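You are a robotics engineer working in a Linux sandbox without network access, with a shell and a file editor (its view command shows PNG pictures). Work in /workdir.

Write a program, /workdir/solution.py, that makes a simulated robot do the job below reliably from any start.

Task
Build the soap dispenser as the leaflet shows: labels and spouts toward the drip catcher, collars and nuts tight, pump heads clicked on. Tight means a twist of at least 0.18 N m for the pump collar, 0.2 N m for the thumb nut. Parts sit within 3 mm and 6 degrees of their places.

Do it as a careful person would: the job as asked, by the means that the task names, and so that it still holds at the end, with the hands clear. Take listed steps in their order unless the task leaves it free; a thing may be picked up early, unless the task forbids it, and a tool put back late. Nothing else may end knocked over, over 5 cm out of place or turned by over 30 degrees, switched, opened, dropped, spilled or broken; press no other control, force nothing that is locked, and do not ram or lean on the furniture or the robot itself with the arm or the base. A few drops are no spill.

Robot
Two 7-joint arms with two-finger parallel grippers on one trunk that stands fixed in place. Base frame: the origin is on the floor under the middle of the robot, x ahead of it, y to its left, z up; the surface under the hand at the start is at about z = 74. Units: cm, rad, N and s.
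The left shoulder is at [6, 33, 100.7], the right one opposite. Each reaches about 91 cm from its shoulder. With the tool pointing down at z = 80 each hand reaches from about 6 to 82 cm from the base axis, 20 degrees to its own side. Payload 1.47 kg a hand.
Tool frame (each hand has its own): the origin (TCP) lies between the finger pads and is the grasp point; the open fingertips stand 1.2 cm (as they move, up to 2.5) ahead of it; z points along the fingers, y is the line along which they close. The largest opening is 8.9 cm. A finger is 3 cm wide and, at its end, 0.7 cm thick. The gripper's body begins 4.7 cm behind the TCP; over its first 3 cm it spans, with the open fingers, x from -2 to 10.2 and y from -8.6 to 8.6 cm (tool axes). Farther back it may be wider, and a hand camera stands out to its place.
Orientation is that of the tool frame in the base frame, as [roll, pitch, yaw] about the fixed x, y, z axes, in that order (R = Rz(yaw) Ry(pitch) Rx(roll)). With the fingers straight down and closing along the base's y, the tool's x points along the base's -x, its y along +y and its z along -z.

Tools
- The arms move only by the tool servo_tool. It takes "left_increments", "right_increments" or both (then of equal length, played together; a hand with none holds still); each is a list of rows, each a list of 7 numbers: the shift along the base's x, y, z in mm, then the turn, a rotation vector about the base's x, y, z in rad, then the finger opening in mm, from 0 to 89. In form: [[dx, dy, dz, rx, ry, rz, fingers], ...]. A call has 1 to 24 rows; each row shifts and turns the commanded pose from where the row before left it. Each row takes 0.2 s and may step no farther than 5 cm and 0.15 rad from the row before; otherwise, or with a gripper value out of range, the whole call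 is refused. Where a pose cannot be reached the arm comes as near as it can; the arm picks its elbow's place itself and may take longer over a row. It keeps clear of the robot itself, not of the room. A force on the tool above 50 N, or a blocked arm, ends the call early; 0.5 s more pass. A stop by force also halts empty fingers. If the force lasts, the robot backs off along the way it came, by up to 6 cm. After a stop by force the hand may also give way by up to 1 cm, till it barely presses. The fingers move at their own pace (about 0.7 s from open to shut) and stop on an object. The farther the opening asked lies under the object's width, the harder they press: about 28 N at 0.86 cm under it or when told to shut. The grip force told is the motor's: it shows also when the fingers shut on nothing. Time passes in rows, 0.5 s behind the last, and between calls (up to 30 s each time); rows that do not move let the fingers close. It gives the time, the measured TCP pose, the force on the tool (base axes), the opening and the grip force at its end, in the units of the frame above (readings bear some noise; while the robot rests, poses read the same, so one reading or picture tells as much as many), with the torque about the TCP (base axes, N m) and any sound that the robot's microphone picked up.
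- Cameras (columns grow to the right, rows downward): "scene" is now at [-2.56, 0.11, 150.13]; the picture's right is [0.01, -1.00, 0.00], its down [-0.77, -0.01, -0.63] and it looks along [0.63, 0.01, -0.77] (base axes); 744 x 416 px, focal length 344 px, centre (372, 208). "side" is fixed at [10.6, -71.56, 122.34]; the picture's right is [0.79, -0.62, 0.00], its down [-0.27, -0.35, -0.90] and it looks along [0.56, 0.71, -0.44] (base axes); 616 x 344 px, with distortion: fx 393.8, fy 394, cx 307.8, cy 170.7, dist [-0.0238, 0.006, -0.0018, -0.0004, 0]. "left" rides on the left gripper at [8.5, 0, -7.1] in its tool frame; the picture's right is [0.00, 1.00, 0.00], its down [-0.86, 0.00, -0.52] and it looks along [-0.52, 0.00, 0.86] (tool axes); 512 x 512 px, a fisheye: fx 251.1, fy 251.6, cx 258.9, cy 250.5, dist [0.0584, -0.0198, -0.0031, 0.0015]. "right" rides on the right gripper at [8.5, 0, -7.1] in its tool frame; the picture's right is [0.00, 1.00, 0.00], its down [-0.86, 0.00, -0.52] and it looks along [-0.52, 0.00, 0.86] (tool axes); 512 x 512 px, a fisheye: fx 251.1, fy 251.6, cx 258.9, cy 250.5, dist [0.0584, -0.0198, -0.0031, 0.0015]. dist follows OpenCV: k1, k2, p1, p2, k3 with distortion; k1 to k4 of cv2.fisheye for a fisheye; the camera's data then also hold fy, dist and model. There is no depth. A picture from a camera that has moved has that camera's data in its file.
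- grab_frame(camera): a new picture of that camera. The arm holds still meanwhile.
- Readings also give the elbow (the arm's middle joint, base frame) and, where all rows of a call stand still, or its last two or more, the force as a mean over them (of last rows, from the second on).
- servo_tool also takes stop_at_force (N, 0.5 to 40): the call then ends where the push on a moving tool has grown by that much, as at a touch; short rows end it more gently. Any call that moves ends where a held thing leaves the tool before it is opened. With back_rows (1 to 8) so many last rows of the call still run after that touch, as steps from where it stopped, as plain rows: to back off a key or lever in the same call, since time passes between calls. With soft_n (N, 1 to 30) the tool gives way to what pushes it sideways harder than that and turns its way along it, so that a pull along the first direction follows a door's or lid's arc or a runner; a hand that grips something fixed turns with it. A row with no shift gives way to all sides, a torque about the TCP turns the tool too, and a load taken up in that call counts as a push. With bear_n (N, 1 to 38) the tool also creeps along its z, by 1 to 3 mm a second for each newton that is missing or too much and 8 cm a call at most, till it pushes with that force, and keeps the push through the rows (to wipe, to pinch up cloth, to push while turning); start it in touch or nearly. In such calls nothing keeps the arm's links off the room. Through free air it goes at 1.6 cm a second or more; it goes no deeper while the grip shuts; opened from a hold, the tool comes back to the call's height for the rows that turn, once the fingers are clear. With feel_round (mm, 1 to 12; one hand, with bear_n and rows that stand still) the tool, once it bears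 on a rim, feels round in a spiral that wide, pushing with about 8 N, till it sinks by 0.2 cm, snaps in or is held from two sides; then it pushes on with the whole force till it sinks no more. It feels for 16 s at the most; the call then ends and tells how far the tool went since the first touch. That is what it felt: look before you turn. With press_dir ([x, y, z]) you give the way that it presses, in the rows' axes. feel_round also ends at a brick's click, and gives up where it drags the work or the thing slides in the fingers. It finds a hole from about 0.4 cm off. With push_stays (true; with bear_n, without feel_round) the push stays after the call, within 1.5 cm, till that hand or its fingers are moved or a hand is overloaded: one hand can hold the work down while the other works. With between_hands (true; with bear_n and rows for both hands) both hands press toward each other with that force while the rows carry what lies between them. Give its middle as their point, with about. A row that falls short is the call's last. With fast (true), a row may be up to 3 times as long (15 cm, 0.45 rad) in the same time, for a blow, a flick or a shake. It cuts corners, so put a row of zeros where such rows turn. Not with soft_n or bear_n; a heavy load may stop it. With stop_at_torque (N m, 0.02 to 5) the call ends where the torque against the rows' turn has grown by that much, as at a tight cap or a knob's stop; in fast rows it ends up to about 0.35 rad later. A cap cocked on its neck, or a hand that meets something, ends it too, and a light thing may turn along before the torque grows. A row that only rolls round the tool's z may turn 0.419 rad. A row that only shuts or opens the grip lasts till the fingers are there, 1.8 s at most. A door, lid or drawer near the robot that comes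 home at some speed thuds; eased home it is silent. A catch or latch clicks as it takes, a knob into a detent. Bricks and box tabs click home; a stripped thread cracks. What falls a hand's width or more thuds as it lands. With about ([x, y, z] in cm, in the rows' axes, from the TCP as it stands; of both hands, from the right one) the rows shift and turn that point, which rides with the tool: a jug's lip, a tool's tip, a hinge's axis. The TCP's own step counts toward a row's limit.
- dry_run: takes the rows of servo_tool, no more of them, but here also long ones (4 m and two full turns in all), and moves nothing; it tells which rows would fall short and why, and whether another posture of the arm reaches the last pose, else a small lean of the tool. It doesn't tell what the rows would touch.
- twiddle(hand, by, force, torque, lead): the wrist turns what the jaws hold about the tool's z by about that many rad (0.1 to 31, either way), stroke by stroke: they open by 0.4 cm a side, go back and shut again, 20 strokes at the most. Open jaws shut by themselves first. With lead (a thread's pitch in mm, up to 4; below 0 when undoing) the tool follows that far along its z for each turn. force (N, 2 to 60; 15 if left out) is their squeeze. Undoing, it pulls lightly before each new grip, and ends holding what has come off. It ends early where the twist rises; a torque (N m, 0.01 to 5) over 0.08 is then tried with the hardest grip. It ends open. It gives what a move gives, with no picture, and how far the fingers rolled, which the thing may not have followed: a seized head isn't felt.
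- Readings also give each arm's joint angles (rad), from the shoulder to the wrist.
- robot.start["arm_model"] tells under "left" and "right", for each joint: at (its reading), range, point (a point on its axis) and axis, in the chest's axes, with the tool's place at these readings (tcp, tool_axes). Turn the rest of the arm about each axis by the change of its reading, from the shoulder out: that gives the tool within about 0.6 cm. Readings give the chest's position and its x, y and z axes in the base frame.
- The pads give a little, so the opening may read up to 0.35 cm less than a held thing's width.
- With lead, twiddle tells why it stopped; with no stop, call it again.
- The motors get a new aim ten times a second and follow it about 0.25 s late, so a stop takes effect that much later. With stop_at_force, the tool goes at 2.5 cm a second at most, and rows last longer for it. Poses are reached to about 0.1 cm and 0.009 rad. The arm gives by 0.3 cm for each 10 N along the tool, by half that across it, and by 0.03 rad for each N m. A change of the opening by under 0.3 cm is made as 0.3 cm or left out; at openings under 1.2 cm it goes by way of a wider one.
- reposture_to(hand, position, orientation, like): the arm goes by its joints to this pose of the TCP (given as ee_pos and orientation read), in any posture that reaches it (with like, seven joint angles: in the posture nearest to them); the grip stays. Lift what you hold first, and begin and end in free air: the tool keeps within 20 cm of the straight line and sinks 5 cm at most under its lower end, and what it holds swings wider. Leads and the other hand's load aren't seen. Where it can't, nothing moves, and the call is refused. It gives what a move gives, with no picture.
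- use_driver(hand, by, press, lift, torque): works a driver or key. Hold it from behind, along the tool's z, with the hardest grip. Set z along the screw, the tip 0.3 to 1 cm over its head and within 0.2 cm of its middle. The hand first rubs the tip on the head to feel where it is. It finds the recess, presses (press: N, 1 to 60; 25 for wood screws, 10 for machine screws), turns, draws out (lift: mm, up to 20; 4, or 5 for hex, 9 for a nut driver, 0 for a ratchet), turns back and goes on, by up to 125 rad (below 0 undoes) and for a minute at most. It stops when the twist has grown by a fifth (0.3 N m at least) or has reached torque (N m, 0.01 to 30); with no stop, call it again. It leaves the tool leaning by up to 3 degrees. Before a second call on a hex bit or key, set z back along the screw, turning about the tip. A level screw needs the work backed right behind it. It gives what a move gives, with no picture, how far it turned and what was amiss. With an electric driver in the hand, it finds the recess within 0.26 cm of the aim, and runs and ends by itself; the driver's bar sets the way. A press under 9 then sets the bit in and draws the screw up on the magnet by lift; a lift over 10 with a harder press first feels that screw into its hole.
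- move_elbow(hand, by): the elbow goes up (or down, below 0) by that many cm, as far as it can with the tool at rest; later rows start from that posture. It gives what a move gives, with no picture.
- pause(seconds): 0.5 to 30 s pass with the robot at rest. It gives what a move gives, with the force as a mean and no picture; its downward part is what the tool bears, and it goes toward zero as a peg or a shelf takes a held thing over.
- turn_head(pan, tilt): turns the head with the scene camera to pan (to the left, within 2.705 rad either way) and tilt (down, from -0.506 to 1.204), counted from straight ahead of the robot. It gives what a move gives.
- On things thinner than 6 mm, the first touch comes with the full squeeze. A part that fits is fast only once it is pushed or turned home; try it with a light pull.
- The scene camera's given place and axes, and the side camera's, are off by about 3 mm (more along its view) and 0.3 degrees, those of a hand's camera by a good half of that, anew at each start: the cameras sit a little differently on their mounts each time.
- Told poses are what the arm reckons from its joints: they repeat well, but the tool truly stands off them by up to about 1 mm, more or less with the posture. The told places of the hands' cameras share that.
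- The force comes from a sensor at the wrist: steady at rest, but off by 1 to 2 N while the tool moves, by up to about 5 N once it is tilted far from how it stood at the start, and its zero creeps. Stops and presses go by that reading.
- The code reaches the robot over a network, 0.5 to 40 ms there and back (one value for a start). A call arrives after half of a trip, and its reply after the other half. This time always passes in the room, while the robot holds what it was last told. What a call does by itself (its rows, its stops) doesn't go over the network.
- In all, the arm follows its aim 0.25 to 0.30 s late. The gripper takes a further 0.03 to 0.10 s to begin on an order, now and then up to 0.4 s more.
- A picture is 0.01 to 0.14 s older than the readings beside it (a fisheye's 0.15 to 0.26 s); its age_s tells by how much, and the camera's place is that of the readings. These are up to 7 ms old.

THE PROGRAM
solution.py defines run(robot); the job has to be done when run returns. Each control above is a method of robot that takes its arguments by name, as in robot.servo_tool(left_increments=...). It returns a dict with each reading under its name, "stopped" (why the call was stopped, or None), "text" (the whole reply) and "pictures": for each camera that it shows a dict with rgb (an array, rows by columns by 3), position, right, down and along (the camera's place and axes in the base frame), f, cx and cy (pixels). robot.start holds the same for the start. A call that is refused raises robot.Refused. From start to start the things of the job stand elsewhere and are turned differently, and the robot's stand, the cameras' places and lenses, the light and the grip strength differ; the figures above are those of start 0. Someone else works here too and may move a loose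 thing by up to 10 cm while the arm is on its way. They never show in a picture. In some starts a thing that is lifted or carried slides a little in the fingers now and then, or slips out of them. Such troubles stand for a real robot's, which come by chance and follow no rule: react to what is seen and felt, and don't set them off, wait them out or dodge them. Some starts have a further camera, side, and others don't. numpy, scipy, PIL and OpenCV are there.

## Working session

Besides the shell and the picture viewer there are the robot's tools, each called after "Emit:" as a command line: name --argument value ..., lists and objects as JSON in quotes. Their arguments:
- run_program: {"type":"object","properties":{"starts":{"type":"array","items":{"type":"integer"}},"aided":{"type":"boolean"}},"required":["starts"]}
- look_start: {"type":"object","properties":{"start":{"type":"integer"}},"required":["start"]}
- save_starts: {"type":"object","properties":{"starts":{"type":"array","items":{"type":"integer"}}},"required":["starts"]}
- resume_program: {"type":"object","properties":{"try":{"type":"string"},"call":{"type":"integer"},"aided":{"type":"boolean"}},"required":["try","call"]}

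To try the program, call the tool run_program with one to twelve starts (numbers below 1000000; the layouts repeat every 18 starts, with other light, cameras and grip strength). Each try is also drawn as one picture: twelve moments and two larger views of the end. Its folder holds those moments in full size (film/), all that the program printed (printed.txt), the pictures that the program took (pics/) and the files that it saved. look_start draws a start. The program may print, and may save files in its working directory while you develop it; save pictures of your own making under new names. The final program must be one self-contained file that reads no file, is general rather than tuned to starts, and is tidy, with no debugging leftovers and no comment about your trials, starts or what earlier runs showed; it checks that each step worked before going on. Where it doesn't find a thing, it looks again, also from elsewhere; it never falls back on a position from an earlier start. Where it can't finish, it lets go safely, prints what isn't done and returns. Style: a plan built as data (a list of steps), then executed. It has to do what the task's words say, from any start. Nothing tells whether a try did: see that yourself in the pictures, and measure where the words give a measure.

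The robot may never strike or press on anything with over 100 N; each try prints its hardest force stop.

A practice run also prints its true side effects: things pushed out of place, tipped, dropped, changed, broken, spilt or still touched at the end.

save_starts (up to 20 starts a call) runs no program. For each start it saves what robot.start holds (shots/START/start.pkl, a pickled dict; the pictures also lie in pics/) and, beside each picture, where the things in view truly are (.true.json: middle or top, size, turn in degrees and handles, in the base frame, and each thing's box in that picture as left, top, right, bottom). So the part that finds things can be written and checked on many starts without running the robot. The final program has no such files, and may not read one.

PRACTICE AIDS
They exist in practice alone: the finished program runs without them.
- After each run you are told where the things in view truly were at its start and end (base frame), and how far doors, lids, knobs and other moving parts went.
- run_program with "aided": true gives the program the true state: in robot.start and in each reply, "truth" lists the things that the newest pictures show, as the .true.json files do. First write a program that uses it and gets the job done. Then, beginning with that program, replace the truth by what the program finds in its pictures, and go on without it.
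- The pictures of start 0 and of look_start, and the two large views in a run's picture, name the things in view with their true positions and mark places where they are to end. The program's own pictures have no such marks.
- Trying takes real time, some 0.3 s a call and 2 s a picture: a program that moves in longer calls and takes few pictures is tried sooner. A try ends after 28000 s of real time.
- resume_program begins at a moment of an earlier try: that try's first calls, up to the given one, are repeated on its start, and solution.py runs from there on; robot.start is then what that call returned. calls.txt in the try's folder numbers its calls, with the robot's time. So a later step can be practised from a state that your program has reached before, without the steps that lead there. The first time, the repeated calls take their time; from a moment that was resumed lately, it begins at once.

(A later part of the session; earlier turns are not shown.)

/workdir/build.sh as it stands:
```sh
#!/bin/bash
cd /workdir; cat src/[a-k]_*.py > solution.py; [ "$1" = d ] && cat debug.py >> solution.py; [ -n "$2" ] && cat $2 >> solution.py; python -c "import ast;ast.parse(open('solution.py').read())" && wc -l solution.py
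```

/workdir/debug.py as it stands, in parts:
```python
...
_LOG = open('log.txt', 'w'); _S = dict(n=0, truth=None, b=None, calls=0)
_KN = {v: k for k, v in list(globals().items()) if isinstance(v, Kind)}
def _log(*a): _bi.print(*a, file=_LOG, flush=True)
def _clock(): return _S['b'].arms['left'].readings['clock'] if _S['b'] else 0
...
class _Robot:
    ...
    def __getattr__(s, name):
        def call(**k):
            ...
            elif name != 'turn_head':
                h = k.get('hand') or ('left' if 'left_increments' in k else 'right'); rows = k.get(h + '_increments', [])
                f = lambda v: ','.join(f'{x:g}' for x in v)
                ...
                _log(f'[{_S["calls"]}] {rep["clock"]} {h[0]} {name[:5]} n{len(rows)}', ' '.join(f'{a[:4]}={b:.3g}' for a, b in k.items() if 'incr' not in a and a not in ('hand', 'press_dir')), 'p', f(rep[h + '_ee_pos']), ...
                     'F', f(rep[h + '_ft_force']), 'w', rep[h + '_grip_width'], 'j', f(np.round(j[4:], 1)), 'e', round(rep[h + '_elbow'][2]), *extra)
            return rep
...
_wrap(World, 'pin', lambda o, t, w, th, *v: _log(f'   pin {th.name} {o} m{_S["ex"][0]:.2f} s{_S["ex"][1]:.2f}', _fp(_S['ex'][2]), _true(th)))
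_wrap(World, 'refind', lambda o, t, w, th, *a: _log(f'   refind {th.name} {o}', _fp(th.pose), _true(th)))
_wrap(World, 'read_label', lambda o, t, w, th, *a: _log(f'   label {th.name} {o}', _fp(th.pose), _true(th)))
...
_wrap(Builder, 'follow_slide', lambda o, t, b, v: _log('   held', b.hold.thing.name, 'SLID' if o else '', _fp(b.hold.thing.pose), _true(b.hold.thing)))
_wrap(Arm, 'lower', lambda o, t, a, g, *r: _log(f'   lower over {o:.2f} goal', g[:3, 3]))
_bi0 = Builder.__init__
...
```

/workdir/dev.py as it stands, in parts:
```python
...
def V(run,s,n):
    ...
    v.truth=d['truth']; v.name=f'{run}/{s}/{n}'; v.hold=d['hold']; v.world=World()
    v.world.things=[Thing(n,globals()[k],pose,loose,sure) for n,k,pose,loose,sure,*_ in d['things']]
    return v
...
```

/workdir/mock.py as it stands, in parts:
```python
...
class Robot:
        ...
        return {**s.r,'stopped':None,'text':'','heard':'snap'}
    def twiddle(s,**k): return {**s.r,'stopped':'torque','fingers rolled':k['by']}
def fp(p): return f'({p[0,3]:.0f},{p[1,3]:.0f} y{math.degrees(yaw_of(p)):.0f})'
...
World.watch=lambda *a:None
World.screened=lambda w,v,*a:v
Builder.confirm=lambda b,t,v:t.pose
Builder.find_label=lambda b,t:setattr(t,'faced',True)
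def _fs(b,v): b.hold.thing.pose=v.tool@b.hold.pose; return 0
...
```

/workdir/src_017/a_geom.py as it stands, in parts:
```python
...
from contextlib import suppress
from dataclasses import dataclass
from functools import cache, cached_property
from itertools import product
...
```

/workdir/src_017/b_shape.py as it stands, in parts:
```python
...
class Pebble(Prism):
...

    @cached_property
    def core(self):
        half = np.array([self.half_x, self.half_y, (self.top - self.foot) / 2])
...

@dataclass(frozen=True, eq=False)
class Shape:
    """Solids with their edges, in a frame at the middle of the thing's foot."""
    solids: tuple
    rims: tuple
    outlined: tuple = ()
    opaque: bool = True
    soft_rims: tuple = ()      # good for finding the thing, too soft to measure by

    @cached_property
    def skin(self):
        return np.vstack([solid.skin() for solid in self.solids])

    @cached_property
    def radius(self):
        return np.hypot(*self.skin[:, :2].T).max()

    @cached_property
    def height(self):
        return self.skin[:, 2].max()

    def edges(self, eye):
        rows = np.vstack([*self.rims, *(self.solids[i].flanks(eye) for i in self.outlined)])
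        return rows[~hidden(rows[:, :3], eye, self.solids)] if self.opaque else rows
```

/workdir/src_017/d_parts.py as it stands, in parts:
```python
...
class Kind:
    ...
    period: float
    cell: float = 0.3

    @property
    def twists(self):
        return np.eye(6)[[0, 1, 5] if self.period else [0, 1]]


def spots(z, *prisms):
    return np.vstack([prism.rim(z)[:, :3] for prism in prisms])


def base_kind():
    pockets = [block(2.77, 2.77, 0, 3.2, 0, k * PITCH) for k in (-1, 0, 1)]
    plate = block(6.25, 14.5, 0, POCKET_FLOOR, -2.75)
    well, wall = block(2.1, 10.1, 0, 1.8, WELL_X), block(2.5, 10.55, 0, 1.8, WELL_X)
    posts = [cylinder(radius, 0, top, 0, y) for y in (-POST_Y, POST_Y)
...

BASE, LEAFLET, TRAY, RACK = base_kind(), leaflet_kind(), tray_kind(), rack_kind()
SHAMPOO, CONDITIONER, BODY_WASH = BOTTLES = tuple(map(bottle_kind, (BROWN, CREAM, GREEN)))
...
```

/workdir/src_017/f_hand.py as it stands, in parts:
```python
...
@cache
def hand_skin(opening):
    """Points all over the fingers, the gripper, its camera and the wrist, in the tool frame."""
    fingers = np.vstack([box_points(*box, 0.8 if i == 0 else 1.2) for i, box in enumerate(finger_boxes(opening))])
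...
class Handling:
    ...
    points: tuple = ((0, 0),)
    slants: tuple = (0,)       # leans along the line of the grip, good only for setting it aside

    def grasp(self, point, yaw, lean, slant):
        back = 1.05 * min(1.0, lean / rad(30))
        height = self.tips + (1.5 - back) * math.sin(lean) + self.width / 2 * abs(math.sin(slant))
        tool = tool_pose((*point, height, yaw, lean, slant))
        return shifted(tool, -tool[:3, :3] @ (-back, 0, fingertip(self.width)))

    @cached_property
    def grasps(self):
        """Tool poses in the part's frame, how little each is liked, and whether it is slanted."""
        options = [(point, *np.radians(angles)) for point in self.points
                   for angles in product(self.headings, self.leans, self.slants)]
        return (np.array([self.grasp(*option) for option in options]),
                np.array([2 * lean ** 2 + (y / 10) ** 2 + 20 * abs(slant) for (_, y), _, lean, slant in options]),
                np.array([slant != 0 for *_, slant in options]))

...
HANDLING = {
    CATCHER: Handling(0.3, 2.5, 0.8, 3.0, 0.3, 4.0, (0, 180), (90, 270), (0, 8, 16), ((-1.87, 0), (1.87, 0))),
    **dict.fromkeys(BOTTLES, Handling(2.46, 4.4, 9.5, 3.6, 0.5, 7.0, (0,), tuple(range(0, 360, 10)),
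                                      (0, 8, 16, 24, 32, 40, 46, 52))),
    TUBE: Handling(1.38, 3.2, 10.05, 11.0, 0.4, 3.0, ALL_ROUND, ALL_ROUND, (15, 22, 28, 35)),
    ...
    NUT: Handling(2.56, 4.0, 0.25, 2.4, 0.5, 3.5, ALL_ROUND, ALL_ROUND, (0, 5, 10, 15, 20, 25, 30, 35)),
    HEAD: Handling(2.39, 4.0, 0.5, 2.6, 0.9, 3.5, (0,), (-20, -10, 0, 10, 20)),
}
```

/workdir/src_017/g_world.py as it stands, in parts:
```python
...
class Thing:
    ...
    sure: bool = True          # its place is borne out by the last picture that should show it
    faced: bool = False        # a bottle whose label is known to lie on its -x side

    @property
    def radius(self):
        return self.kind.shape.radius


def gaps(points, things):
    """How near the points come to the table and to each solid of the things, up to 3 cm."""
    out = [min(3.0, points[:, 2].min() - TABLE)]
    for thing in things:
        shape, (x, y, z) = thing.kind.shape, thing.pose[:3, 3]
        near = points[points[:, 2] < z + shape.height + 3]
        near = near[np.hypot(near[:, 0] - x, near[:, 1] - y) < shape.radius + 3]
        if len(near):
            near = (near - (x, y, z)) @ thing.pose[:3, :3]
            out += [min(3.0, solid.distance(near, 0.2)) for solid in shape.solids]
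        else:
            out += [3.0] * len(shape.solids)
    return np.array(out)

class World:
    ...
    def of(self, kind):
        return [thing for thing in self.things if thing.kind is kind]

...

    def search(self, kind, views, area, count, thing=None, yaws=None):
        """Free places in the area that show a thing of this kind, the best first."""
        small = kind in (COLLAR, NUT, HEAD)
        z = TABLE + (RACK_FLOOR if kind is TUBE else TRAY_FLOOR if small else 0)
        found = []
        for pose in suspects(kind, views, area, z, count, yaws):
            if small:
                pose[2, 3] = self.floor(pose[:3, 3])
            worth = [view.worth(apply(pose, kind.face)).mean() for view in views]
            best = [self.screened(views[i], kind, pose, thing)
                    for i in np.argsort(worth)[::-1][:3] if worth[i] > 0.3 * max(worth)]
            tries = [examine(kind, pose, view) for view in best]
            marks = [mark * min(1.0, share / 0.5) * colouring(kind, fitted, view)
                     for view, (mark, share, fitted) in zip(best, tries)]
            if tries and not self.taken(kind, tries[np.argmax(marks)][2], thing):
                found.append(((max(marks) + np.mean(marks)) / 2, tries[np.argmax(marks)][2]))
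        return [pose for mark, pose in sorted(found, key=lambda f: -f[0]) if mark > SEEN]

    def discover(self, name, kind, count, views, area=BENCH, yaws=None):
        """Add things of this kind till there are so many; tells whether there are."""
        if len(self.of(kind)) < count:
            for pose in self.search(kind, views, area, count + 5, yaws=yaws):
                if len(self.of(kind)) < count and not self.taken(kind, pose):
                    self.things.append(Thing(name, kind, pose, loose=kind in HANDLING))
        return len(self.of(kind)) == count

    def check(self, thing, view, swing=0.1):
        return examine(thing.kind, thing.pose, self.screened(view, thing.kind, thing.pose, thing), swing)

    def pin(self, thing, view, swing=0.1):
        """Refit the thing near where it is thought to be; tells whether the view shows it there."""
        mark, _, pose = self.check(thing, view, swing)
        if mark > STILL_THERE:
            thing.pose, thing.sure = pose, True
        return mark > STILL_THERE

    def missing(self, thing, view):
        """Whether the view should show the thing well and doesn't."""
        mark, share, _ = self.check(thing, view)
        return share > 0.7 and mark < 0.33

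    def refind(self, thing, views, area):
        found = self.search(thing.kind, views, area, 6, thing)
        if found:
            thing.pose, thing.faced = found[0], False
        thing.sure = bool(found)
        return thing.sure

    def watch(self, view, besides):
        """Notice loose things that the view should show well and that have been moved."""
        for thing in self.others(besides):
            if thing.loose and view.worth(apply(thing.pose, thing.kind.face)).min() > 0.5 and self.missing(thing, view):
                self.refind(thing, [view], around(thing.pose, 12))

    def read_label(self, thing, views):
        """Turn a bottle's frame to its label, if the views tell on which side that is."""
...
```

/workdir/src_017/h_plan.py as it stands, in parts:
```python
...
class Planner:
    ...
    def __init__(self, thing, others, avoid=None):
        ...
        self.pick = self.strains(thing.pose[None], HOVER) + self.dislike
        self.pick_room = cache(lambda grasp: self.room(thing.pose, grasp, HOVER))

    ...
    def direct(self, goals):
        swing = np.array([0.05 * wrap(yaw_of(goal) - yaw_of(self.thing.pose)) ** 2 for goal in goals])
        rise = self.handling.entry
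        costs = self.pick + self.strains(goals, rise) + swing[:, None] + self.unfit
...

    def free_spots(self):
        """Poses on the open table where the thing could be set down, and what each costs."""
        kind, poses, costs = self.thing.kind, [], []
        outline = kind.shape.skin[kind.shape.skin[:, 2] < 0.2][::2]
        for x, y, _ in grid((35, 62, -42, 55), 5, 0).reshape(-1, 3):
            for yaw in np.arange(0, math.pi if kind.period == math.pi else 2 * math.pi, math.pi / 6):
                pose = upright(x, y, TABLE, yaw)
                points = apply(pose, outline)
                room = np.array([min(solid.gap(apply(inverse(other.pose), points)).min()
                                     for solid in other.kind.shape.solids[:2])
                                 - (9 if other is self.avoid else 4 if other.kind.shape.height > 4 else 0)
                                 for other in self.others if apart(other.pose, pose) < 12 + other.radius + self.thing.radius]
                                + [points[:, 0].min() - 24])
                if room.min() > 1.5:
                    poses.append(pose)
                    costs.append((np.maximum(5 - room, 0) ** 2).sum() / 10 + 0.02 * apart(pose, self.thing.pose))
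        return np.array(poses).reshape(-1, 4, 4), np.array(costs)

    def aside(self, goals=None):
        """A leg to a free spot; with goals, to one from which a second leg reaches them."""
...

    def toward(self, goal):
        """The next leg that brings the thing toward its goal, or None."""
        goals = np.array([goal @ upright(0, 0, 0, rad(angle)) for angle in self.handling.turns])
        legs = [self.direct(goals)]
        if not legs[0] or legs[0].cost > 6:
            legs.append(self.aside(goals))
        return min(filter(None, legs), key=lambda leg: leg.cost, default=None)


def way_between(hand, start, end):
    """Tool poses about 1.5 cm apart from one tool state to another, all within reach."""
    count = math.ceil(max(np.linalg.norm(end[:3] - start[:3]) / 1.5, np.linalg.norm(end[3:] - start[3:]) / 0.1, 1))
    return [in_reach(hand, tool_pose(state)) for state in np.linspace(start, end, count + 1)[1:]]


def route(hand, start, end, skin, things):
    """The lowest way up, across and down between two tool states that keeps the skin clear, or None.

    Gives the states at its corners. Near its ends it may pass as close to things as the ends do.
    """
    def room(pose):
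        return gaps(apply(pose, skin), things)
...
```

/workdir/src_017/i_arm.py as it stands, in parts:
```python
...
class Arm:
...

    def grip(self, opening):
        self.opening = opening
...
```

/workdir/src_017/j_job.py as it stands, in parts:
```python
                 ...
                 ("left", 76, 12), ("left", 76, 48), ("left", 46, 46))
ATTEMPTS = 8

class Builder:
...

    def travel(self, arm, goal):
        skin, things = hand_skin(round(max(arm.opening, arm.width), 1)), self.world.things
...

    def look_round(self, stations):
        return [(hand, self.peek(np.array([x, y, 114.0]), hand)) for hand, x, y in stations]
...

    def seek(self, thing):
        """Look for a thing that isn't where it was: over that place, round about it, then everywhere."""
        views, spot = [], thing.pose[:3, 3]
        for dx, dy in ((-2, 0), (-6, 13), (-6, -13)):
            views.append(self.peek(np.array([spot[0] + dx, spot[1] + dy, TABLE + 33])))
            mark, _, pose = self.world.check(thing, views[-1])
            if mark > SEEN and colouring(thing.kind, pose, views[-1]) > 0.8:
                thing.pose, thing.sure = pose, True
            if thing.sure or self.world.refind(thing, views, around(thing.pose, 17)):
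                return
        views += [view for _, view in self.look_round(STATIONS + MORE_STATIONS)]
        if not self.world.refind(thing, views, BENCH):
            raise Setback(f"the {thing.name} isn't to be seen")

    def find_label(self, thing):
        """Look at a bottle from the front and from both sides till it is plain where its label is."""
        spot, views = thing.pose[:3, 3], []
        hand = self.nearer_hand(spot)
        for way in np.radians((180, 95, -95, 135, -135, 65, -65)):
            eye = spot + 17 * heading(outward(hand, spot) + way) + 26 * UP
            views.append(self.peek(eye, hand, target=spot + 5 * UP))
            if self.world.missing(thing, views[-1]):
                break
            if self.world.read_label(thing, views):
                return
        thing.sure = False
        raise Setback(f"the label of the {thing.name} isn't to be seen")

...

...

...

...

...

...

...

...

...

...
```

```bash
cd /workdir && cat > e2.py <<'E'
from ed import *
sub('a','from dataclasses import dataclass\n','from dataclasses import dataclass, field, replace\n')
# ---- fallen shapes
open('src/b_shape.py','a').write('''

@dataclass(frozen=True, eq=False)
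class Tipped(Shape):
    """A shape that has fallen over: the standing one's frame has this attitude in a level frame."""
    standing: Shape = None
    attitude: np.ndarray = None

    @cached_property
    def skin(self):
        return apply(self.attitude, self.standing.skin)

    def edges(self, eye):
        rows = self.standing.edges(apply(inverse(self.attitude), eye))
        return np.column_stack([apply(self.attitude, rows[:, :3]), rows[:, 3:6] @ self.attitude[:3, :3].T, rows[:, 6]])


def tipped(shape, attitude):
    skins = [apply(attitude, solid.skin()) for solid in shape.solids]
    solids = tuple(block(*(high - low)[:2] / 2, low[2], high[2], *(high + low)[:2] / 2)
                   for low, high in ((skin.min(0), skin.max(0)) for skin in skins))
    fallen = Tipped(solids, (), standing=shape, attitude=attitude)
    return replace(fallen, rims=(fallen.edges(200 * UP),))
''')
sub('d','''    cell: float = 0.3

''','''    cell: float = 0.3
    standing: "Kind" = None    # for a part that has fallen over, its kind when upright

    @property
    def attitude(self):
        return self.shape.attitude if self.standing else np.eye(4)

''')
sub('d','''BASE, LEAFLET, TRAY, RACK =''','''def fallen_bottle_kind(bottle):
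    shape = tipped(bottle.shape, frame((-4.66, 0, 2.67), turn((0, rad(90), 0))))
    face = spots(5.34, block(0.8, 2, 0, 0, -3.2), block(0.2, 2, 0, 0, 3.8))
    return Kind(shape, bottle.tint, face, spots(5.34, block(5.4, 3.5, 0, 0)), 2 * math.pi, standing=bottle)


def fallen_tube_kind(tube):
    """It rests on its tip and its flange."""
    shape = tipped(replace(tube.shape, outlined=(0, 1, 3, 4)), frame((-6.7, 0, 0.28), turn((0, rad(84.4), 0))))
    return Kind(shape, PALE, spots(1.0, block(3, 0.2, 0, 0, 3.3)), spots(1.0, block(7.5, 1.7, 0, 0)),
                2 * math.pi, 0.2, tube)


BASE, LEAFLET, TRAY, RACK =''')
open('src/d_parts.py','a').write('''FALLEN = {TUBE: fallen_tube_kind(TUBE), **{bottle: fallen_bottle_kind(bottle) for bottle in BOTTLES}}
''')
# ---- hands
sub('f','''@cache
def hand_skin''','''def viewpoint(hand, eye, target):
    """The cost of putting the hand's camera at the eye with the target in plain view, and the pose for it."""
    poses = np.array([tool_pose((0, 0, 0, outward(hand, eye) + rad(swing), rad(lean), 0))
                      for swing in range(-105, 106, 15) for lean in (0, 10, 20, 30)])
    poses[:, :3, 3] = eye - poses[:, :3, :3] @ CAMERA
    x, y, z = ((target - eye) @ poses[:, :3, :3]).T
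    off_centre = ((np.arctan2(x, z) + rad(10)) / rad(22)) ** 2 + (np.arctan2(y, z) / rad(42)) ** 2
    costs = strain(hand, poses) + off_centre ** 2
    return costs.min(), poses[costs.argmin()]


@cache
def hand_skin''')
between('f','''    slants: tuple = (0,)''','''    @cached_property
    def grasps''','''    slants: tuple = (0,)       # leans along the line of the grip, good only for setting it aside
    droop: float = 0.0         # how far it tips when it hangs from one wall

    def grasp(self, point, yaw, lean, slant):
        back = 1.05 * np.clip(lean / rad(30), -1, 1)
        height = self.tips + (1.5 - abs(back)) * abs(math.sin(lean)) + self.width / 2 * abs(math.sin(slant))
        tool = tool_pose((*point, height, yaw, lean, slant))
        return shifted(tool, -tool[:3, :3] @ (-back, 0, fingertip(self.width)))

    def sag(self, grasp):
        """How the part tips about the fingertips, in its own frame, once it hangs from them."""
        pivot = np.array([grasp[0, 3], 0, self.tips + 0.4])
        tilt = turn((0, -rad(self.droop) * np.sign(pivot[0]), 0))
        return frame(pivot - tilt @ pivot, tilt)

''')
sub('f','''    CATCHER: Handling(0.3, 2.5, 0.8, 3.0, 0.3, 4.0, (0, 180), (90, 270), (0, 8, 16), ((-1.87, 0), (1.87, 0))),
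''','''    CATCHER: Handling(0.3, 2.5, 0.8, 3.0, 0.3, 4.0, (0, 180), (90, 270), (0, 8, 16),
                      ((-1.87, 0), (1.87, 0)), droop=4.5),
''')
sub('f','''(0,), (-20, -10, 0, 10, 20)),
}''','''(0,), (-20, -10, 0, 10, 20)),
    **{FALLEN[bottle]: Handling(5.3, 7.0, 0.7, 4.0, 0.6, 3.0, (), (0, 180), (-22, -10, 0, 35, 45, 55), ((1.8, 0),))
       for bottle in BOTTLES},
    FALLEN[TUBE]: Handling(1.38, 3.2, 0.15, 11.0, 0.5, 3.0, ALL_ROUND, (0, 180), (-18, -10, 0, 35, 45, 55),
                           ((4.0, 0),)),
}''')
# ---- world
between('g','''    faced: bool = False''','''def gaps(''','''    faced: bool = False        # a bottle whose label is known to lie on its -x side
    screwed: float = 0.0       # how far it has been turned on its thread
    tried: list = field(default_factory=list)      # the legs begun from where it is now

    @property
    def part(self):
        return self.kind.standing or self.kind

    @property
    def radius(self):
        return self.kind.shape.radius

    def settle(self, pose):
        """Take note that it has been set down at this pose, which may stand a fallen part up."""
        if pose[2, 2] < 0.9:
            self.kind, pose = self.part, pose @ self.kind.attitude
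        self.pose = pose


''')
sub('g','if thing.kind is kind]','if thing.part is kind]')
between('g','''    def search(self''','''    def missing(self''','''    def search(self, kind, views, area, count, thing=None, yaws=None):
        """Free places in the area that show a thing of this kind, with their marks, the best first."""
        small = kind in (COLLAR, NUT, HEAD)
        z = TABLE + (RACK_FLOOR if kind is TUBE else TRAY_FLOOR if small else 0)
        poses, found = suspects(kind, views, area, z, count, yaws), []
        if kind.standing:
            poses += [pose @ upright(0, 0, 0, math.pi) for pose in poses]
        for pose in poses:
            if kind is not TUBE and kind in HANDLING:
                pose[2, 3] = self.floor(pose[:3, 3])
            worth = [view.worth(apply(pose, kind.face)).mean() for view in views]
            best = [self.screened(views[i], kind, pose, thing)
                    for i in np.argsort(worth)[::-1][:3] if worth[i] > 0.3 * max(worth)]
            tries = [examine(kind, pose, view) for view in best]
            marks = [mark * min(1.0, share / 0.5) * colouring(kind, fitted, view)
                     for view, (mark, share, fitted) in zip(best, tries)]
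            if tries and not self.taken(kind, tries[np.argmax(marks)][2], thing):
                found.append(((max(marks) + np.mean(marks)) / 2, tries[np.argmax(marks)][2]))
        return sorted((entry for entry in found if entry[0] > SEEN), key=lambda entry: -entry[0])

    def discover(self, name, kind, count, views, area=BENCH, yaws=None):
        """Add things of this kind till there are so many; tells whether there are."""
        if len(self.of(kind)) < count:
            for _, pose in self.search(kind, views, area, count + 5, yaws=yaws):
                if len(self.of(kind)) < count and not self.taken(kind, pose):
                    self.things.append(Thing(name, kind, pose, loose=kind in HANDLING))
        return len(self.of(kind)) == count

    def check(self, thing, view, swing=0.1):
        """Examine the thing where it is thought to be; if it shows poorly there, also turned a little."""
        view = self.screened(view, thing.kind, thing.pose, thing)
        tries = [examine(thing.kind, thing.pose, view, swing)]
        if tries[0][0] < 0.65 and thing.kind.period and swing >= 0.1:
            others = (examine(thing.kind, thing.pose @ upright(0, 0, 0, yaw), view) for yaw in (-0.3, 0.3))
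            tries += [other for other in others if other[0] > max(SEEN, tries[0][0] + 0.1)]
        return max(tries, key=lambda entry: entry[0])

    def pin(self, thing, view, swing=0.1):
        """Refit the thing near where it is thought to be; tells whether the view shows it there."""
        mark, _, pose = self.check(thing, view, swing)
        thing.sure = mark > STILL_THERE
        if thing.sure:
            thing.pose = pose
        return thing.sure

''')
between('g','''    def refind(self''','''    def watch(self''','''    def refind(self, thing, views, area):
        """Search the area for the thing, upright or fallen over."""
        found = [(mark, kind, pose) for kind in filter(None, (thing.part, FALLEN.get(thing.part)))
                 for mark, pose in self.search(kind, views, area, 6, thing)]
        if found:
            _, thing.kind, thing.pose = max(found, key=lambda entry: entry[0])
            thing.faced, thing.tried = False, []
        thing.sure = bool(found)
        return thing.sure

''')
between('g','''    def read_label(self''',None,'''    def sides_in_sight(self, thing, eye):
        """How well each side of a bottle, a quarter turn apart from -x on, is seen from the eye."""
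        normals = np.array([-heading(yaw_of(thing.pose) + side * math.pi / 2) for side in range(4)])
        spots = thing.pose[:3, 3] + 4 * UP + 2.7 * normals
        seen = np.interp(((eye - spots) * normals).sum(1) / np.linalg.norm(eye - spots, axis=1), (0.22, 0.4), (0, 1))
        for other in self.others(thing):
            back = inverse(other.pose)
            seen *= ~hidden(apply(back, spots), apply(back, eye), other.kind.shape.solids)
        return seen

    def read_label(self, thing, views):
        """Turn a bottle's frame to its label, if the views tell on which side that is."""
        votes = sum(label_votes(thing.kind, thing.pose, self.screened(view, thing.kind, thing.pose, thing))
                    for view in views)
        second, first = np.sort(np.clip(votes, -1.5, 3))[-2:]
        if first - second > 0.8 and (first > 0.6 or (first > -0.2 and second < -0.7)):
            thing.pose = thing.pose @ upright(0, 0, 0, votes.argmax() * math.pi / 2)
            thing.faced = True
        return thing.faced
''')
# ---- planner
sub('h','''        self.pick_room = cache''','''        for leg in thing.tried:
            self.pick[HANDS.index(leg.hand), 0] += np.linalg.norm(self.grasps - leg.grasp, axis=(1, 2)) < 0.7
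        self.pick_room = cache''')
sub('h','''        swing = np.array([0.05 * wrap(yaw_of(goal) - yaw_of(self.thing.pose)) ** 2 for goal in goals])
''','''        swing = np.array([0.05 * (turn_between(goal, self.thing.pose) ** 2).sum() for goal in goals])
''')
between('h','''    def free_spots(self):''','''    def aside(self''','''    def free_spots(self):
        """Poses on the open table where the thing could be set down, a bottle upright, and what each costs."""
        thing, poses, costs = self.thing, [], []
        kind = thing.part if thing.part in BOTTLES else thing.kind
        outline = kind.shape.skin[::3]
        for x, y, _ in grid((35, 62, -42, 55), 5, 0).reshape(-1, 3):
            for yaw in np.arange(0, math.pi if kind.period == math.pi else 2 * math.pi, math.pi / 6):
                pose = upright(x, y, TABLE, yaw)
                points = apply(pose, outline)
                room = np.array([points[:, 0].min() - 24] + [
                    min(solid.gap(apply(inverse(other.pose), points)).min() for solid in other.kind.shape.solids[:2])
                    - (9 if other is self.avoid else 4 if other.kind.shape.height > 4 else 0)
                    for other in self.others if apart(other.pose, pose) < 12 + other.radius + thing.radius])
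                if room.min() > 1.5:
                    poses.append(pose @ kind.attitude @ inverse(thing.kind.attitude))
                    costs.append((np.maximum(5 - room, 0) ** 2).sum() / 10 + 0.02 * apart(pose, thing.pose))
        return np.reshape(poses, (-1, 4, 4)), np.array(costs)

''')
between('h','''    def toward(self, goal):''','''def way_between''','''    def toward(self, goal):
        """The next leg that brings the thing toward its goal, or None."""
        if not self.handling.turns:
            return self.aside()
        goals = np.array([goal @ upright(0, 0, 0, rad(angle)) for angle in self.handling.turns])
        goals = goals @ inverse(self.thing.kind.attitude)
        legs = [self.direct(goals)]
        if not legs[0] or legs[0].cost > 6:
            legs.append(self.aside(goals))
        return min(filter(None, legs), key=lambda leg: leg.cost, default=None)


def from_above(hand, thing, yaw, rise=0.0):
    """The tool pose for screwing a ring, or so far over it: as upright as the arm can reach it."""
    handling = HANDLING[thing.kind]
    pads, grip = fingertip(handling.width) - 0.6, thing.pose[:3, 3] + (handling.tips + 0.7 + rise) * UP
    pose = leaned_out(hand, tool_pose((*grip + pads * UP, yaw, 0, 0)))
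    return shifted(pose, (grip - apply(pose, (0, 0, pads))) * (1, 1, 0))


''')
# ---- arm
sub('i','''    @property
    def state(self):
        roll = SIDE[self.hand] * self.readings[f"{self.hand}_joint angles"][6]
        return tool_state(self.aim, outward(self.hand, self.aim[:3, 3]) + roll)
''','''    @property
    def joints(self):
        return self.readings[f"{self.hand}_joint angles"]

    @property
    def state(self):
        return tool_state(self.aim, outward(self.hand, self.aim[:3, 3]) + SIDE[self.hand] * self.joints[6])

    @property
    def wound_up(self):
        """Whether the upper arm or the forearm has rolled far, which soon runs a joint to its end."""
        return abs(self.joints[2]) > 1.0 or abs(self.joints[4]) > 1.3
''')
sub('i','''    def grip(self, opening):''','''    def unwind(self, pose):
        """Go by the joints to a pose that heads straight ahead, in the arm's plainest posture."""
        way = -SIDE[self.hand] * outward(self.hand, pose[:3, 3])
        with suppress(self.robot.Refused):
            self.note(self.robot.reposture_to(
                hand=self.hand, position=pose[:3, 3].tolist(), like=[way, 0.2, 0.0, 1.7, 0.0, 1.0, way],
                orientation=Rotation.from_matrix(pose[:3, :3]).as_euler("xyz").tolist()))
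        self.aim = self.pose

    def grip(self, opening):''')
# ---- job
sub('j','ATTEMPTS = 8','''PARKED = {hand: tool_pose((42, 46 * SIDE[hand], 106, 0, rad(15), 0)) for hand in HANDS}
ATTEMPTS = 10''')
between('j','''    def travel(self, arm, goal):''','''    def look_round(self''','''    def go(self, arm, goal):
        skin, things = hand_skin(round(max(arm.opening, arm.width), 1)), self.world.things
        if self.hold:
            skin = np.vstack([skin, apply(self.hold.pose, self.hold.thing.kind.shape.skin)])
            things = self.world.others(self.hold.thing)
        states = route(arm.hand, arm.state, tool_state(goal, easy_heading(arm.hand, goal[:3, 3])), skin, things)
        if states is None:
            raise Setback("no clear way there")
        arm.follow(states, 3.0 if self.hold else 4.0)

    def unwind(self, arm):
        with suppress(FellShort):
            self.go(arm, PARKED[arm.hand])
        if arm.pose[2, 3] > TABLE + 28:
            arm.unwind(PARKED[arm.hand])

    def travel(self, arm, goal):
        try:
            self.go(arm, goal)
        except FellShort:
            self.unwind(arm)
            self.go(arm, goal)

    def park(self, arm):
        arm.opening = WIDE_OPEN if arm.aim[2, 3] > 95 else arm.opening
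        self.travel(arm, PARKED[arm.hand])

    def use(self, hand):
        arm = self.arms[hand]
        if self.active not in (None, arm):
            self.park(self.active)
        self.active = arm
        if arm.wound_up:
            self.unwind(arm)
        return arm

    def nearer_hand(self, point):
        return min(HANDS, key=lambda hand: np.linalg.norm(point[:2] - SHOULDER[hand][:2])
                   - (8 if self.arms[hand] is self.active else 0))

    def has_room(self, pose):
        return gaps(apply(pose, hand_skin(WIDE_OPEN)), self.world.things).min() >= 2

    # ---- looking

    def look_from(self, hand, pose):
        arm = self.use(hand)
        with suppress(FellShort):
            self.travel(arm, pose)
        if arm.opening < WIDE_OPEN:
            arm.grip(WIDE_OPEN)
        return arm.look()

    def peek(self, eye, hand=None, swing=0.0):
        """A picture from as near to this point as the hand gets with room to spare."""
        hand = hand or self.nearer_hand(eye)
        reach = np.linalg.norm(eye[:2] - SHOULDER[hand][:2])
        lean = 0.0 if swing else np.interp(reach, (35, 60, 80), np.radians((12, 26, 32)))
        pose = tool_pose((0, 0, 0, outward(hand, eye) + swing, lean, 0))
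        pose = in_reach(hand, shifted(pose, eye - pose[:3, :3] @ CAMERA))
        while not self.has_room(pose):
            pose = in_reach(hand, shifted(pose, (-1, 0, 1)))
        return self.look_from(hand, pose)

''')
between('j','''    def seek(self, thing):''','''    def confirm(self''','''    def seek(self, thing):
        """Look for a thing that isn't where it was: over that place, round about it, then everywhere."""
        views, (x, y, z) = [], thing.pose[:3, 3]
        for dx, dy in ((-2, 0), (-6, 13), (-6, -13)):
            views.append(self.peek(np.array([x + dx, y + dy, TABLE + 33])))
            if z > TABLE + 1 and self.world.pin(thing, views[-1]):
                return
            if self.world.refind(thing, views, around(thing.pose, 17)):
                return
        views += [view for _, view in self.look_round(STATIONS + MORE_STATIONS)]
        if not self.world.refind(thing, views, BENCH):
            raise Setback(f"the {thing.name} isn't to be seen")

    def find_label(self, thing):
        """Look at a bottle from one side after another; tells whether it is plain where its label is."""
        middle, options = thing.pose[:3, 3] + 5 * UP, []
        for way in np.radians(np.arange(0, 360, 22.5)):
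            eye = middle + 17 * heading(yaw_of(thing.pose) + way) + 21 * UP
            sides = self.world.sides_in_sight(thing, eye)
            for hand in HANDS:
                cost, pose = viewpoint(hand, eye, middle)
                if cost < 8 and self.has_room(pose):
                    options.append((sides, cost, hand, pose))
        views, wanted = [], np.array([1.5, 1, 1, 1])
        while options and len(views) < 6:
            gains = [sides @ wanted - 0.15 * cost + 0.2 * (self.arms[hand] is self.active)
                     for sides, cost, hand, _ in options]
            sides, _, hand, pose = options.pop(np.argmax(gains))
            views.append(self.look_from(hand, pose))
            if self.world.missing(thing, views[-1]):
                thing.sure = False
                raise Setback(f"the {thing.name} has been moved")
            if self.world.read_label(thing, views):
                return True
            wanted = wanted * (1 - 0.8 * sides)
            wanted /= wanted.max()
        return False

''')
between('j','''    def grasp(self, thing, leg):''','''    def follow_slide(self''','''    def grasp(self, thing, leg):
        arm, handling, planned = self.use(leg.hand), HANDLING[thing.kind], thing.pose
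        thing.tried.append(leg)
        arm.opening = handling.opening
        self.travel(arm, shifted(planned @ leg.grasp, HOVER * UP))
        view = arm.look()
        self.world.pin(thing, view)
        self.world.watch(view, thing)
        expected, tool = thing.pose, thing.pose @ leg.grasp
        if (not thing.sure or apart(expected, planned) > 1 or turn_between(expected, planned)[2] ** 2 > 0.03
                or np.isinf(crowding(tool, HOVER, handling.opening, self.world.others(thing)))):
            raise Setback("things have moved")

        def require(fine, trouble):
            thing.sure = fine
            if not fine:
                raise Setback(trouble)

        def shows_within(distance):
            return self.world.pin(thing, arm.look(), 0.01) and apart(thing.pose, expected) < distance

        arm.glide(shifted(tool, (HOVER - 1) * UP))
        require(arm.lower(tool, 6) < 0.35, "the fingers met something on the way down")
        require(shows_within(0.5), "it has been moved")
        arm.grip(0)
        require(abs(arm.width - handling.width) < 0.25, "the fingers didn't shut on it")
        require(shows_within(0.8), "it doesn't sit right in the fingers")
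        self.hold = Hold(arm, thing, inverse(arm.pose) @ thing.pose, thing.pose, tool[2, 3] + HOVER)

    def pick(self, thing, leg):
        self.grasp(thing, leg)
        self.hold.arm.rise(HOVER, pace=1.5)
        self.hold.pose = self.hold.pose @ HANDLING[thing.kind].sag(leg.grasp)

''')
between('j','''    def set_down(self''','''    def back_off(self''','''    def feel_for_seat(self, tool, spread):
        """Search round a spot where the held thing has come to rest too high; gives how high it ends."""
        arm, thing = self.hold.arm, self.hold.thing
        if not thing.part.period:
            arm.press(8, 3, feel_round=3)
            return arm.lower(shifted(arm.pose, (tool - arm.pose)[2, 3] * UP), 4, 0.3)
        for way in np.radians((0, 180, 90, 270, 45, 225, 135, 315)):
            spot, over = shifted(tool, spread * heading(yaw_of(self.base.pose) + way)), (arm.pose - tool)[2, 3]
            arm.play([shifted(arm.pose, 0.6 * UP)] + 3 * [shifted(spot, (over + 0.6) * UP)], stop_at_force=5)
            over = arm.lower(spot, 5, 0.9)
            if over <= HANDLING[thing.kind].slack:
                break
        return over

    def set_down(self, goal, height, bed=None):
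        """Bring the held thing down from this height onto its goal, which lies on the bed if one is given."""
        hold, arm, slack = self.hold, self.hold.arm, HANDLING[self.hold.thing.kind].slack
        for spread in (0.17, 0.32):
            self.travel(arm, self.stand_off(shifted(goal @ inverse(hold.pose), height * UP)))
            view = arm.look()
            self.follow_slide(view)
            tool = (self.world.shift_of(bed, view) if bed else np.eye(4)) @ goal @ inverse(hold.pose)
            self.travel(arm, shifted(tool, height * UP))
            hold.clear = tool[2, 3] + height
            over = arm.lower(tool, 5, 0.9)
            if slack < over < slack + 1.2:
                slide = self.follow_slide(arm.look())
                over, tool = over - slide, shifted(tool, slide * UP)
            if over > slack and bed:
                over = self.feel_for_seat(tool, spread)
            if -0.6 < over <= slack:
                return
            arm.rise(height - over)
        raise Setback(f"the {hold.thing.name} doesn't go down to its seat")

    def let_go(self, pose):
        """Open the hand, lift it clear and see that the thing stays at the pose."""
        arm, thing, opening = self.hold.arm, self.hold.thing, HANDLING[self.hold.thing.kind].opening
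        self.hold = None
        thing.settle(pose)
        arm.grip(opening)
        self.back_off(arm)
        thing.pose = self.confirm(thing, arm.look())

''')
sub('g','''    def missing(self''','''    def shift_of(self, thing, view):
        """The small move that takes a thing from where it is thought to be to where the view shows it."""
        kind, view = thing.kind, self.screened(view, thing.kind, thing.pose, thing)
        spread = (0.15, 0.15, 0.004)[:len(kind.twists)]
        return fit(kind.shape, thing.pose, [view], kind.twists, spread) @ inverse(thing.pose)

    def missing(self''')
sub('j','''        self.set_down(leg.goal, 4)
        self.let_go(leg.goal)
''','''        self.set_down(leg.goal, 4)
        thing.tried = []
        self.let_go(leg.goal)
''')
between('j','''    def loose_parts(self''','''    def make_room(self''','''    def loose_parts(self, kind):
        """The parts of this kind that are still to be built in, with all loose things found again."""
        for thing in self.world.things:
            if thing.loose and not thing.sure:
                self.seek(thing)
        parts = [thing for thing in self.world.of(kind) if thing.loose]
        for thing in parts:
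            if thing.kind in BOTTLES and not thing.faced and not self.find_label(thing):
                leg = Planner(thing, self.world.others(thing)).aside()
                if leg:
                    self.move_aside(thing, leg)
                raise Setback(f"the label of the {thing.name} wasn't to be seen")
        return parts

''')
between('j','''        rest = shifted(leg.goal, -place.sink''','''    def aim_spout''','''        sunk = -place.sink * UP * bool(place.push)
        self.let_go(shifted(leg.goal, sunk))
        if thing.kind in BOTTLES:
            thing.faced = False
            if not self.find_label(thing) or abs(wrap(yaw_of(thing.pose) - yaw_of(goal))) > rad(45):
                raise Setback(f"the label of the {thing.name} doesn't face the drip catcher")
        thing.pose = upright(*goal[:3, 3] + sunk, yaw_of(thing.pose))
        thing.loose, self.built[place] = False, thing
        return True

''')
between('j','''    def tighten(self, place):''','''    def stand_clear(self''','''    def tighten(self, place):
        """Screw down a part that rests on its thread, till the twist asked for."""
        thing, opening = self.built[place], HANDLING[place.kind].opening
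        needed = 2 * math.pi * place.sink / place.lead
        hand = min(HANDS, key=lambda hand: from_above(hand, thing, 0)[2, 2] - 1e-5 * (self.arms[hand] is self.active))
        arm, yaw = self.use(hand), outward(hand, thing.pose[:3, 3])
        arm.opening = opening
        self.travel(arm, from_above(hand, thing, yaw, HOVER))
        thing.pose = self.confirm(thing, arm.look())
        arm, arm.opening = self.use(hand), opening
        self.travel(arm, from_above(hand, thing, yaw, 4))
        if arm.lower(from_above(hand, thing, yaw), 6) > 0.35:
            raise Setback("the fingers met something on the way down")

        def screw(by, **options):
            rolled, why = arm.twiddle(by=by, lead=math.copysign(10 * place.lead, by), **options)
            thing.screwed = max(0.0, thing.screwed + math.copysign(rolled, by))
            thing.pose[2, 3] = self.goal(place)[2, 3] - place.sink * min(1.0, thing.screwed / needed)
            return why

        spell = 4.2 if arm.aim[2, 2] > -math.cos(rad(1.2)) else 15      # a leaning hand drifts off the axis
        for _ in range(math.ceil(2 * needed / spell)):
            why = screw(spell, torque=place.torque)
            if why:
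                break
            arm.glide(from_above(hand, thing, arm.state[3]), pace=0.5)
        if "torque" not in why:
            raise Setback(f"the {place.name} doesn't come tight: {why or 'it turns freely'}")
        if thing.screwed < 0.75 * needed:
            screw(-min(thing.screwed + 1, 30))
            arm.lower(from_above(hand, thing, arm.state[3]), 3)
            raise Setback(f"the {place.name} went on askew")
        self.back_off(arm)
        thing.pose = shifted(self.goal(place), -place.sink * UP)
        self.confirm(thing, arm.look())
        return True

''')
E
python e2.py && ./build.sh && sed -i "s/World.screened=lambda w,v,\*a:v/World.screened=lambda w,v,*a:v\nWorld.shift_of=lambda *a:np.eye(4)/; s/Builder.find_label=lambda b,t:setattr(t,'faced',True)/Builder.find_label=lambda b,t:(setattr(t,'faced',True),True)[1]\nArm.wound_up=False/; s/return {\*\*s.r,'stopped':'torque','fingers rolled':k\['by'\]}/return {**s.r,'stopped':'torque','fingers rolled':40}/" mock.py && time python mock.py 0 1 2 3 4 5 6 7 8 9 10 11 12 13 14 15 16 17
```

```text
1875 solution.py
== start 0
   rows 1957 calls 205 cpu 4
== start 1
   rows 1869 calls 200 cpu 6
== start 2
   rows 1970 calls 205 cpu 7
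== start 3
   J7 -3.1029221257488953
   J7 -3.1029221257488953
   J7 -3.1029221257488953
   J7 -3.1029221257488953
   J7 -3.0499257922972345
   J7 -2.944115360618264
   rows 1965 calls 208 cpu 6
== start 4
   J7 -3.1959551731625266
   J7 -3.1959551731625266
   J7 -3.1959551731625266
   J7 -3.1959551731625266
   J7 -3.142843984188225
   J7 -3.0366725206619285
   J7 -2.9305677414450866
   shampoo l cost 5.1 (90,16 y141)->(65,2 y-0) lean 46 roll 33->-93 
   rows 1951 calls 203 cpu 7
== start 5
   rows 2004 calls 206 cpu 6
== start 6
   J7 2.9225729079990166
   J7 2.9225729079990166
   J7 2.9225729079990166
   J7 2.8620452098248657
   shampoo l cost 6.2 (90,11 y124)->(60,38 y150) lean 46 roll -2->5 ASIDE
   conditioner l cost 5.9 (72,20 y-144)->(65,-10 y0) lean 40 roll -93->77 
   rows 1940 calls 209 cpu 8
== start 7
   rows 1939 calls 203 cpu 5
== start 8
   body wash l cost 3.7 (77,4 y170)->(40,-2 y120) lean 16 roll 2->-24 ASIDE
   rows 2094 calls 218 cpu 10
== start 9
   rows 2012 calls 207 cpu 5
== start 10
   J7 -2.9092935616673845
   J7 -2.9092935616673845
   J7 -2.9092935616673845
   J7 -2.861159985743599
   shampoo l cost 5.7 (84,47 y-131)->(65,12 y-0) lean 40 roll -52->110 
   rows 1988 calls 206 cpu 6
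== start 11
   rows 2019 calls 208 cpu 5
== start 12
   conditioner l cost 3.1 (75,29 y-152)->(55,28 y-90) lean 8 roll -49->16 ASIDE
   rows 2023 calls 212 cpu 8
== start 13
   rows 1947 calls 205 cpu 6
== start 14
   J7 3.1383296229343878
   J7 3.1383296229343878
   J7 3.1383296229343878
   J7 3.073510807203163
   J7 2.943877645461354
   shampoo l cost 3.9 (85,28 y-163)->(60,28 y180) lean 24 roll 11->-5 ASIDE
   conditioner l cost 3.5 (82,36 y-173)->(60,28 y150) lean 16 roll 5->-25 ASIDE
   rows 2167 calls 229 cpu 12
== start 15
   J7 -2.89085097807433
   J7 -2.89085097807433
   J7 -2.89085097807433
   rows 1982 calls 204 cpu 7
== start 16
   J7 -2.8857436280216286
   lock bar l cost 5.3 (78,22 y-5)->(60,33 y90) lean -0 roll -86->0 ASIDE
   rows 2015 calls 214 cpu 7
== start 17
   rows 1942 calls 202 cpu 5
real	2m9.825s
user	2m0.478s
sys	0m0.614s
```

```bash
cd /workdir && python - <<'E'
from ed import *
sub('j','''            arm.lower(from_above(hand, thing, arm.state[3]), 3)
''','''            arm.opening = 0
            arm.lower(from_above(hand, thing, arm.state[3]), 3)
''')
sub('debug.py',"f(np.round(j[4:], 1))","f(np.round(j, 1))")
sub('debug.py',"_wrap(Arm, 'lower'","_wrap(Builder, 'find_label', lambda o, t, b, th: _log(f'   find_label {th.name} {o} {t:.1f}s'))\n_wrap(Arm, 'lower'")
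sub('debug.py',"_log(f'   refind {th.name} {o}',","_log(f'   refind {th.name} {o} {\"FALLEN\" if th.kind.standing else \"\"} {t:.0f}s',")
sub('debug.py',"_KN = {v: k for k, v in list(globals().items()) if isinstance(v, Kind)}","_KN = {v: k for k, v in list(globals().items()) if isinstance(v, Kind)}\n_KN.update({v: f'FALLEN[{_KN[k]}]' for k, v in FALLEN.items()})")
sub('debug.py',"rows = k.get(h + '_increments', [])","rows = k.get(h + '_increments', []); k = {a: b for a, b in k.items() if a not in ('position', 'orientation', 'like')}")
sub('dev.py',"Thing(n,globals()[k],","Thing(n,eval(k),")
E
cat > drop.py <<'E'
def _nt(b, place): return True
Builder.tighten = _nt
_DROPPED = set(); _pick0 = Builder.pick
def _pick(b, thing, leg):
    _pick0(b, thing, leg); key = 'bottle' if thing.part in BOTTLES else thing.part
    if key in _DROPPED or key not in ('bottle', TUBE): return
    _DROPPED.add(key); arm = b.hold.arm; rng = np.random.default_rng(int(abs(arm.aim[0, 3]) * 1000))
    poses, costs = Planner(thing, b.world.others(thing)).free_spots(); costs = costs + rng.uniform(0, 1, len(costs)) + [9 * np.isinf(strain(arm.hand, p @ leg.grasp)) + min(9, strain(arm.hand, p @ leg.grasp)) for p in poses]
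    spot = poses[costs.argmin()]; b.travel(arm, shifted(spot @ leg.grasp, 3 * UP))
    way = rng.uniform(0, 6.28); arm.glide(moved(arm.aim, np.r_[0, 0, 0, rad(32 if key == 'bottle' else 15) * heading(way)]))
    arm.grip(WIDE_OPEN); arm.rise(8); raise Dropped('test drop')
Builder.pick = _pick
_mp = make_plan
def make_plan(): return [s for s in _mp() if not any(w in s.title for w in ('collar', 'nut', 'head', 'put the lock'))]
E
./build.sh d drop.py
```

```text
1965 solution.py
```

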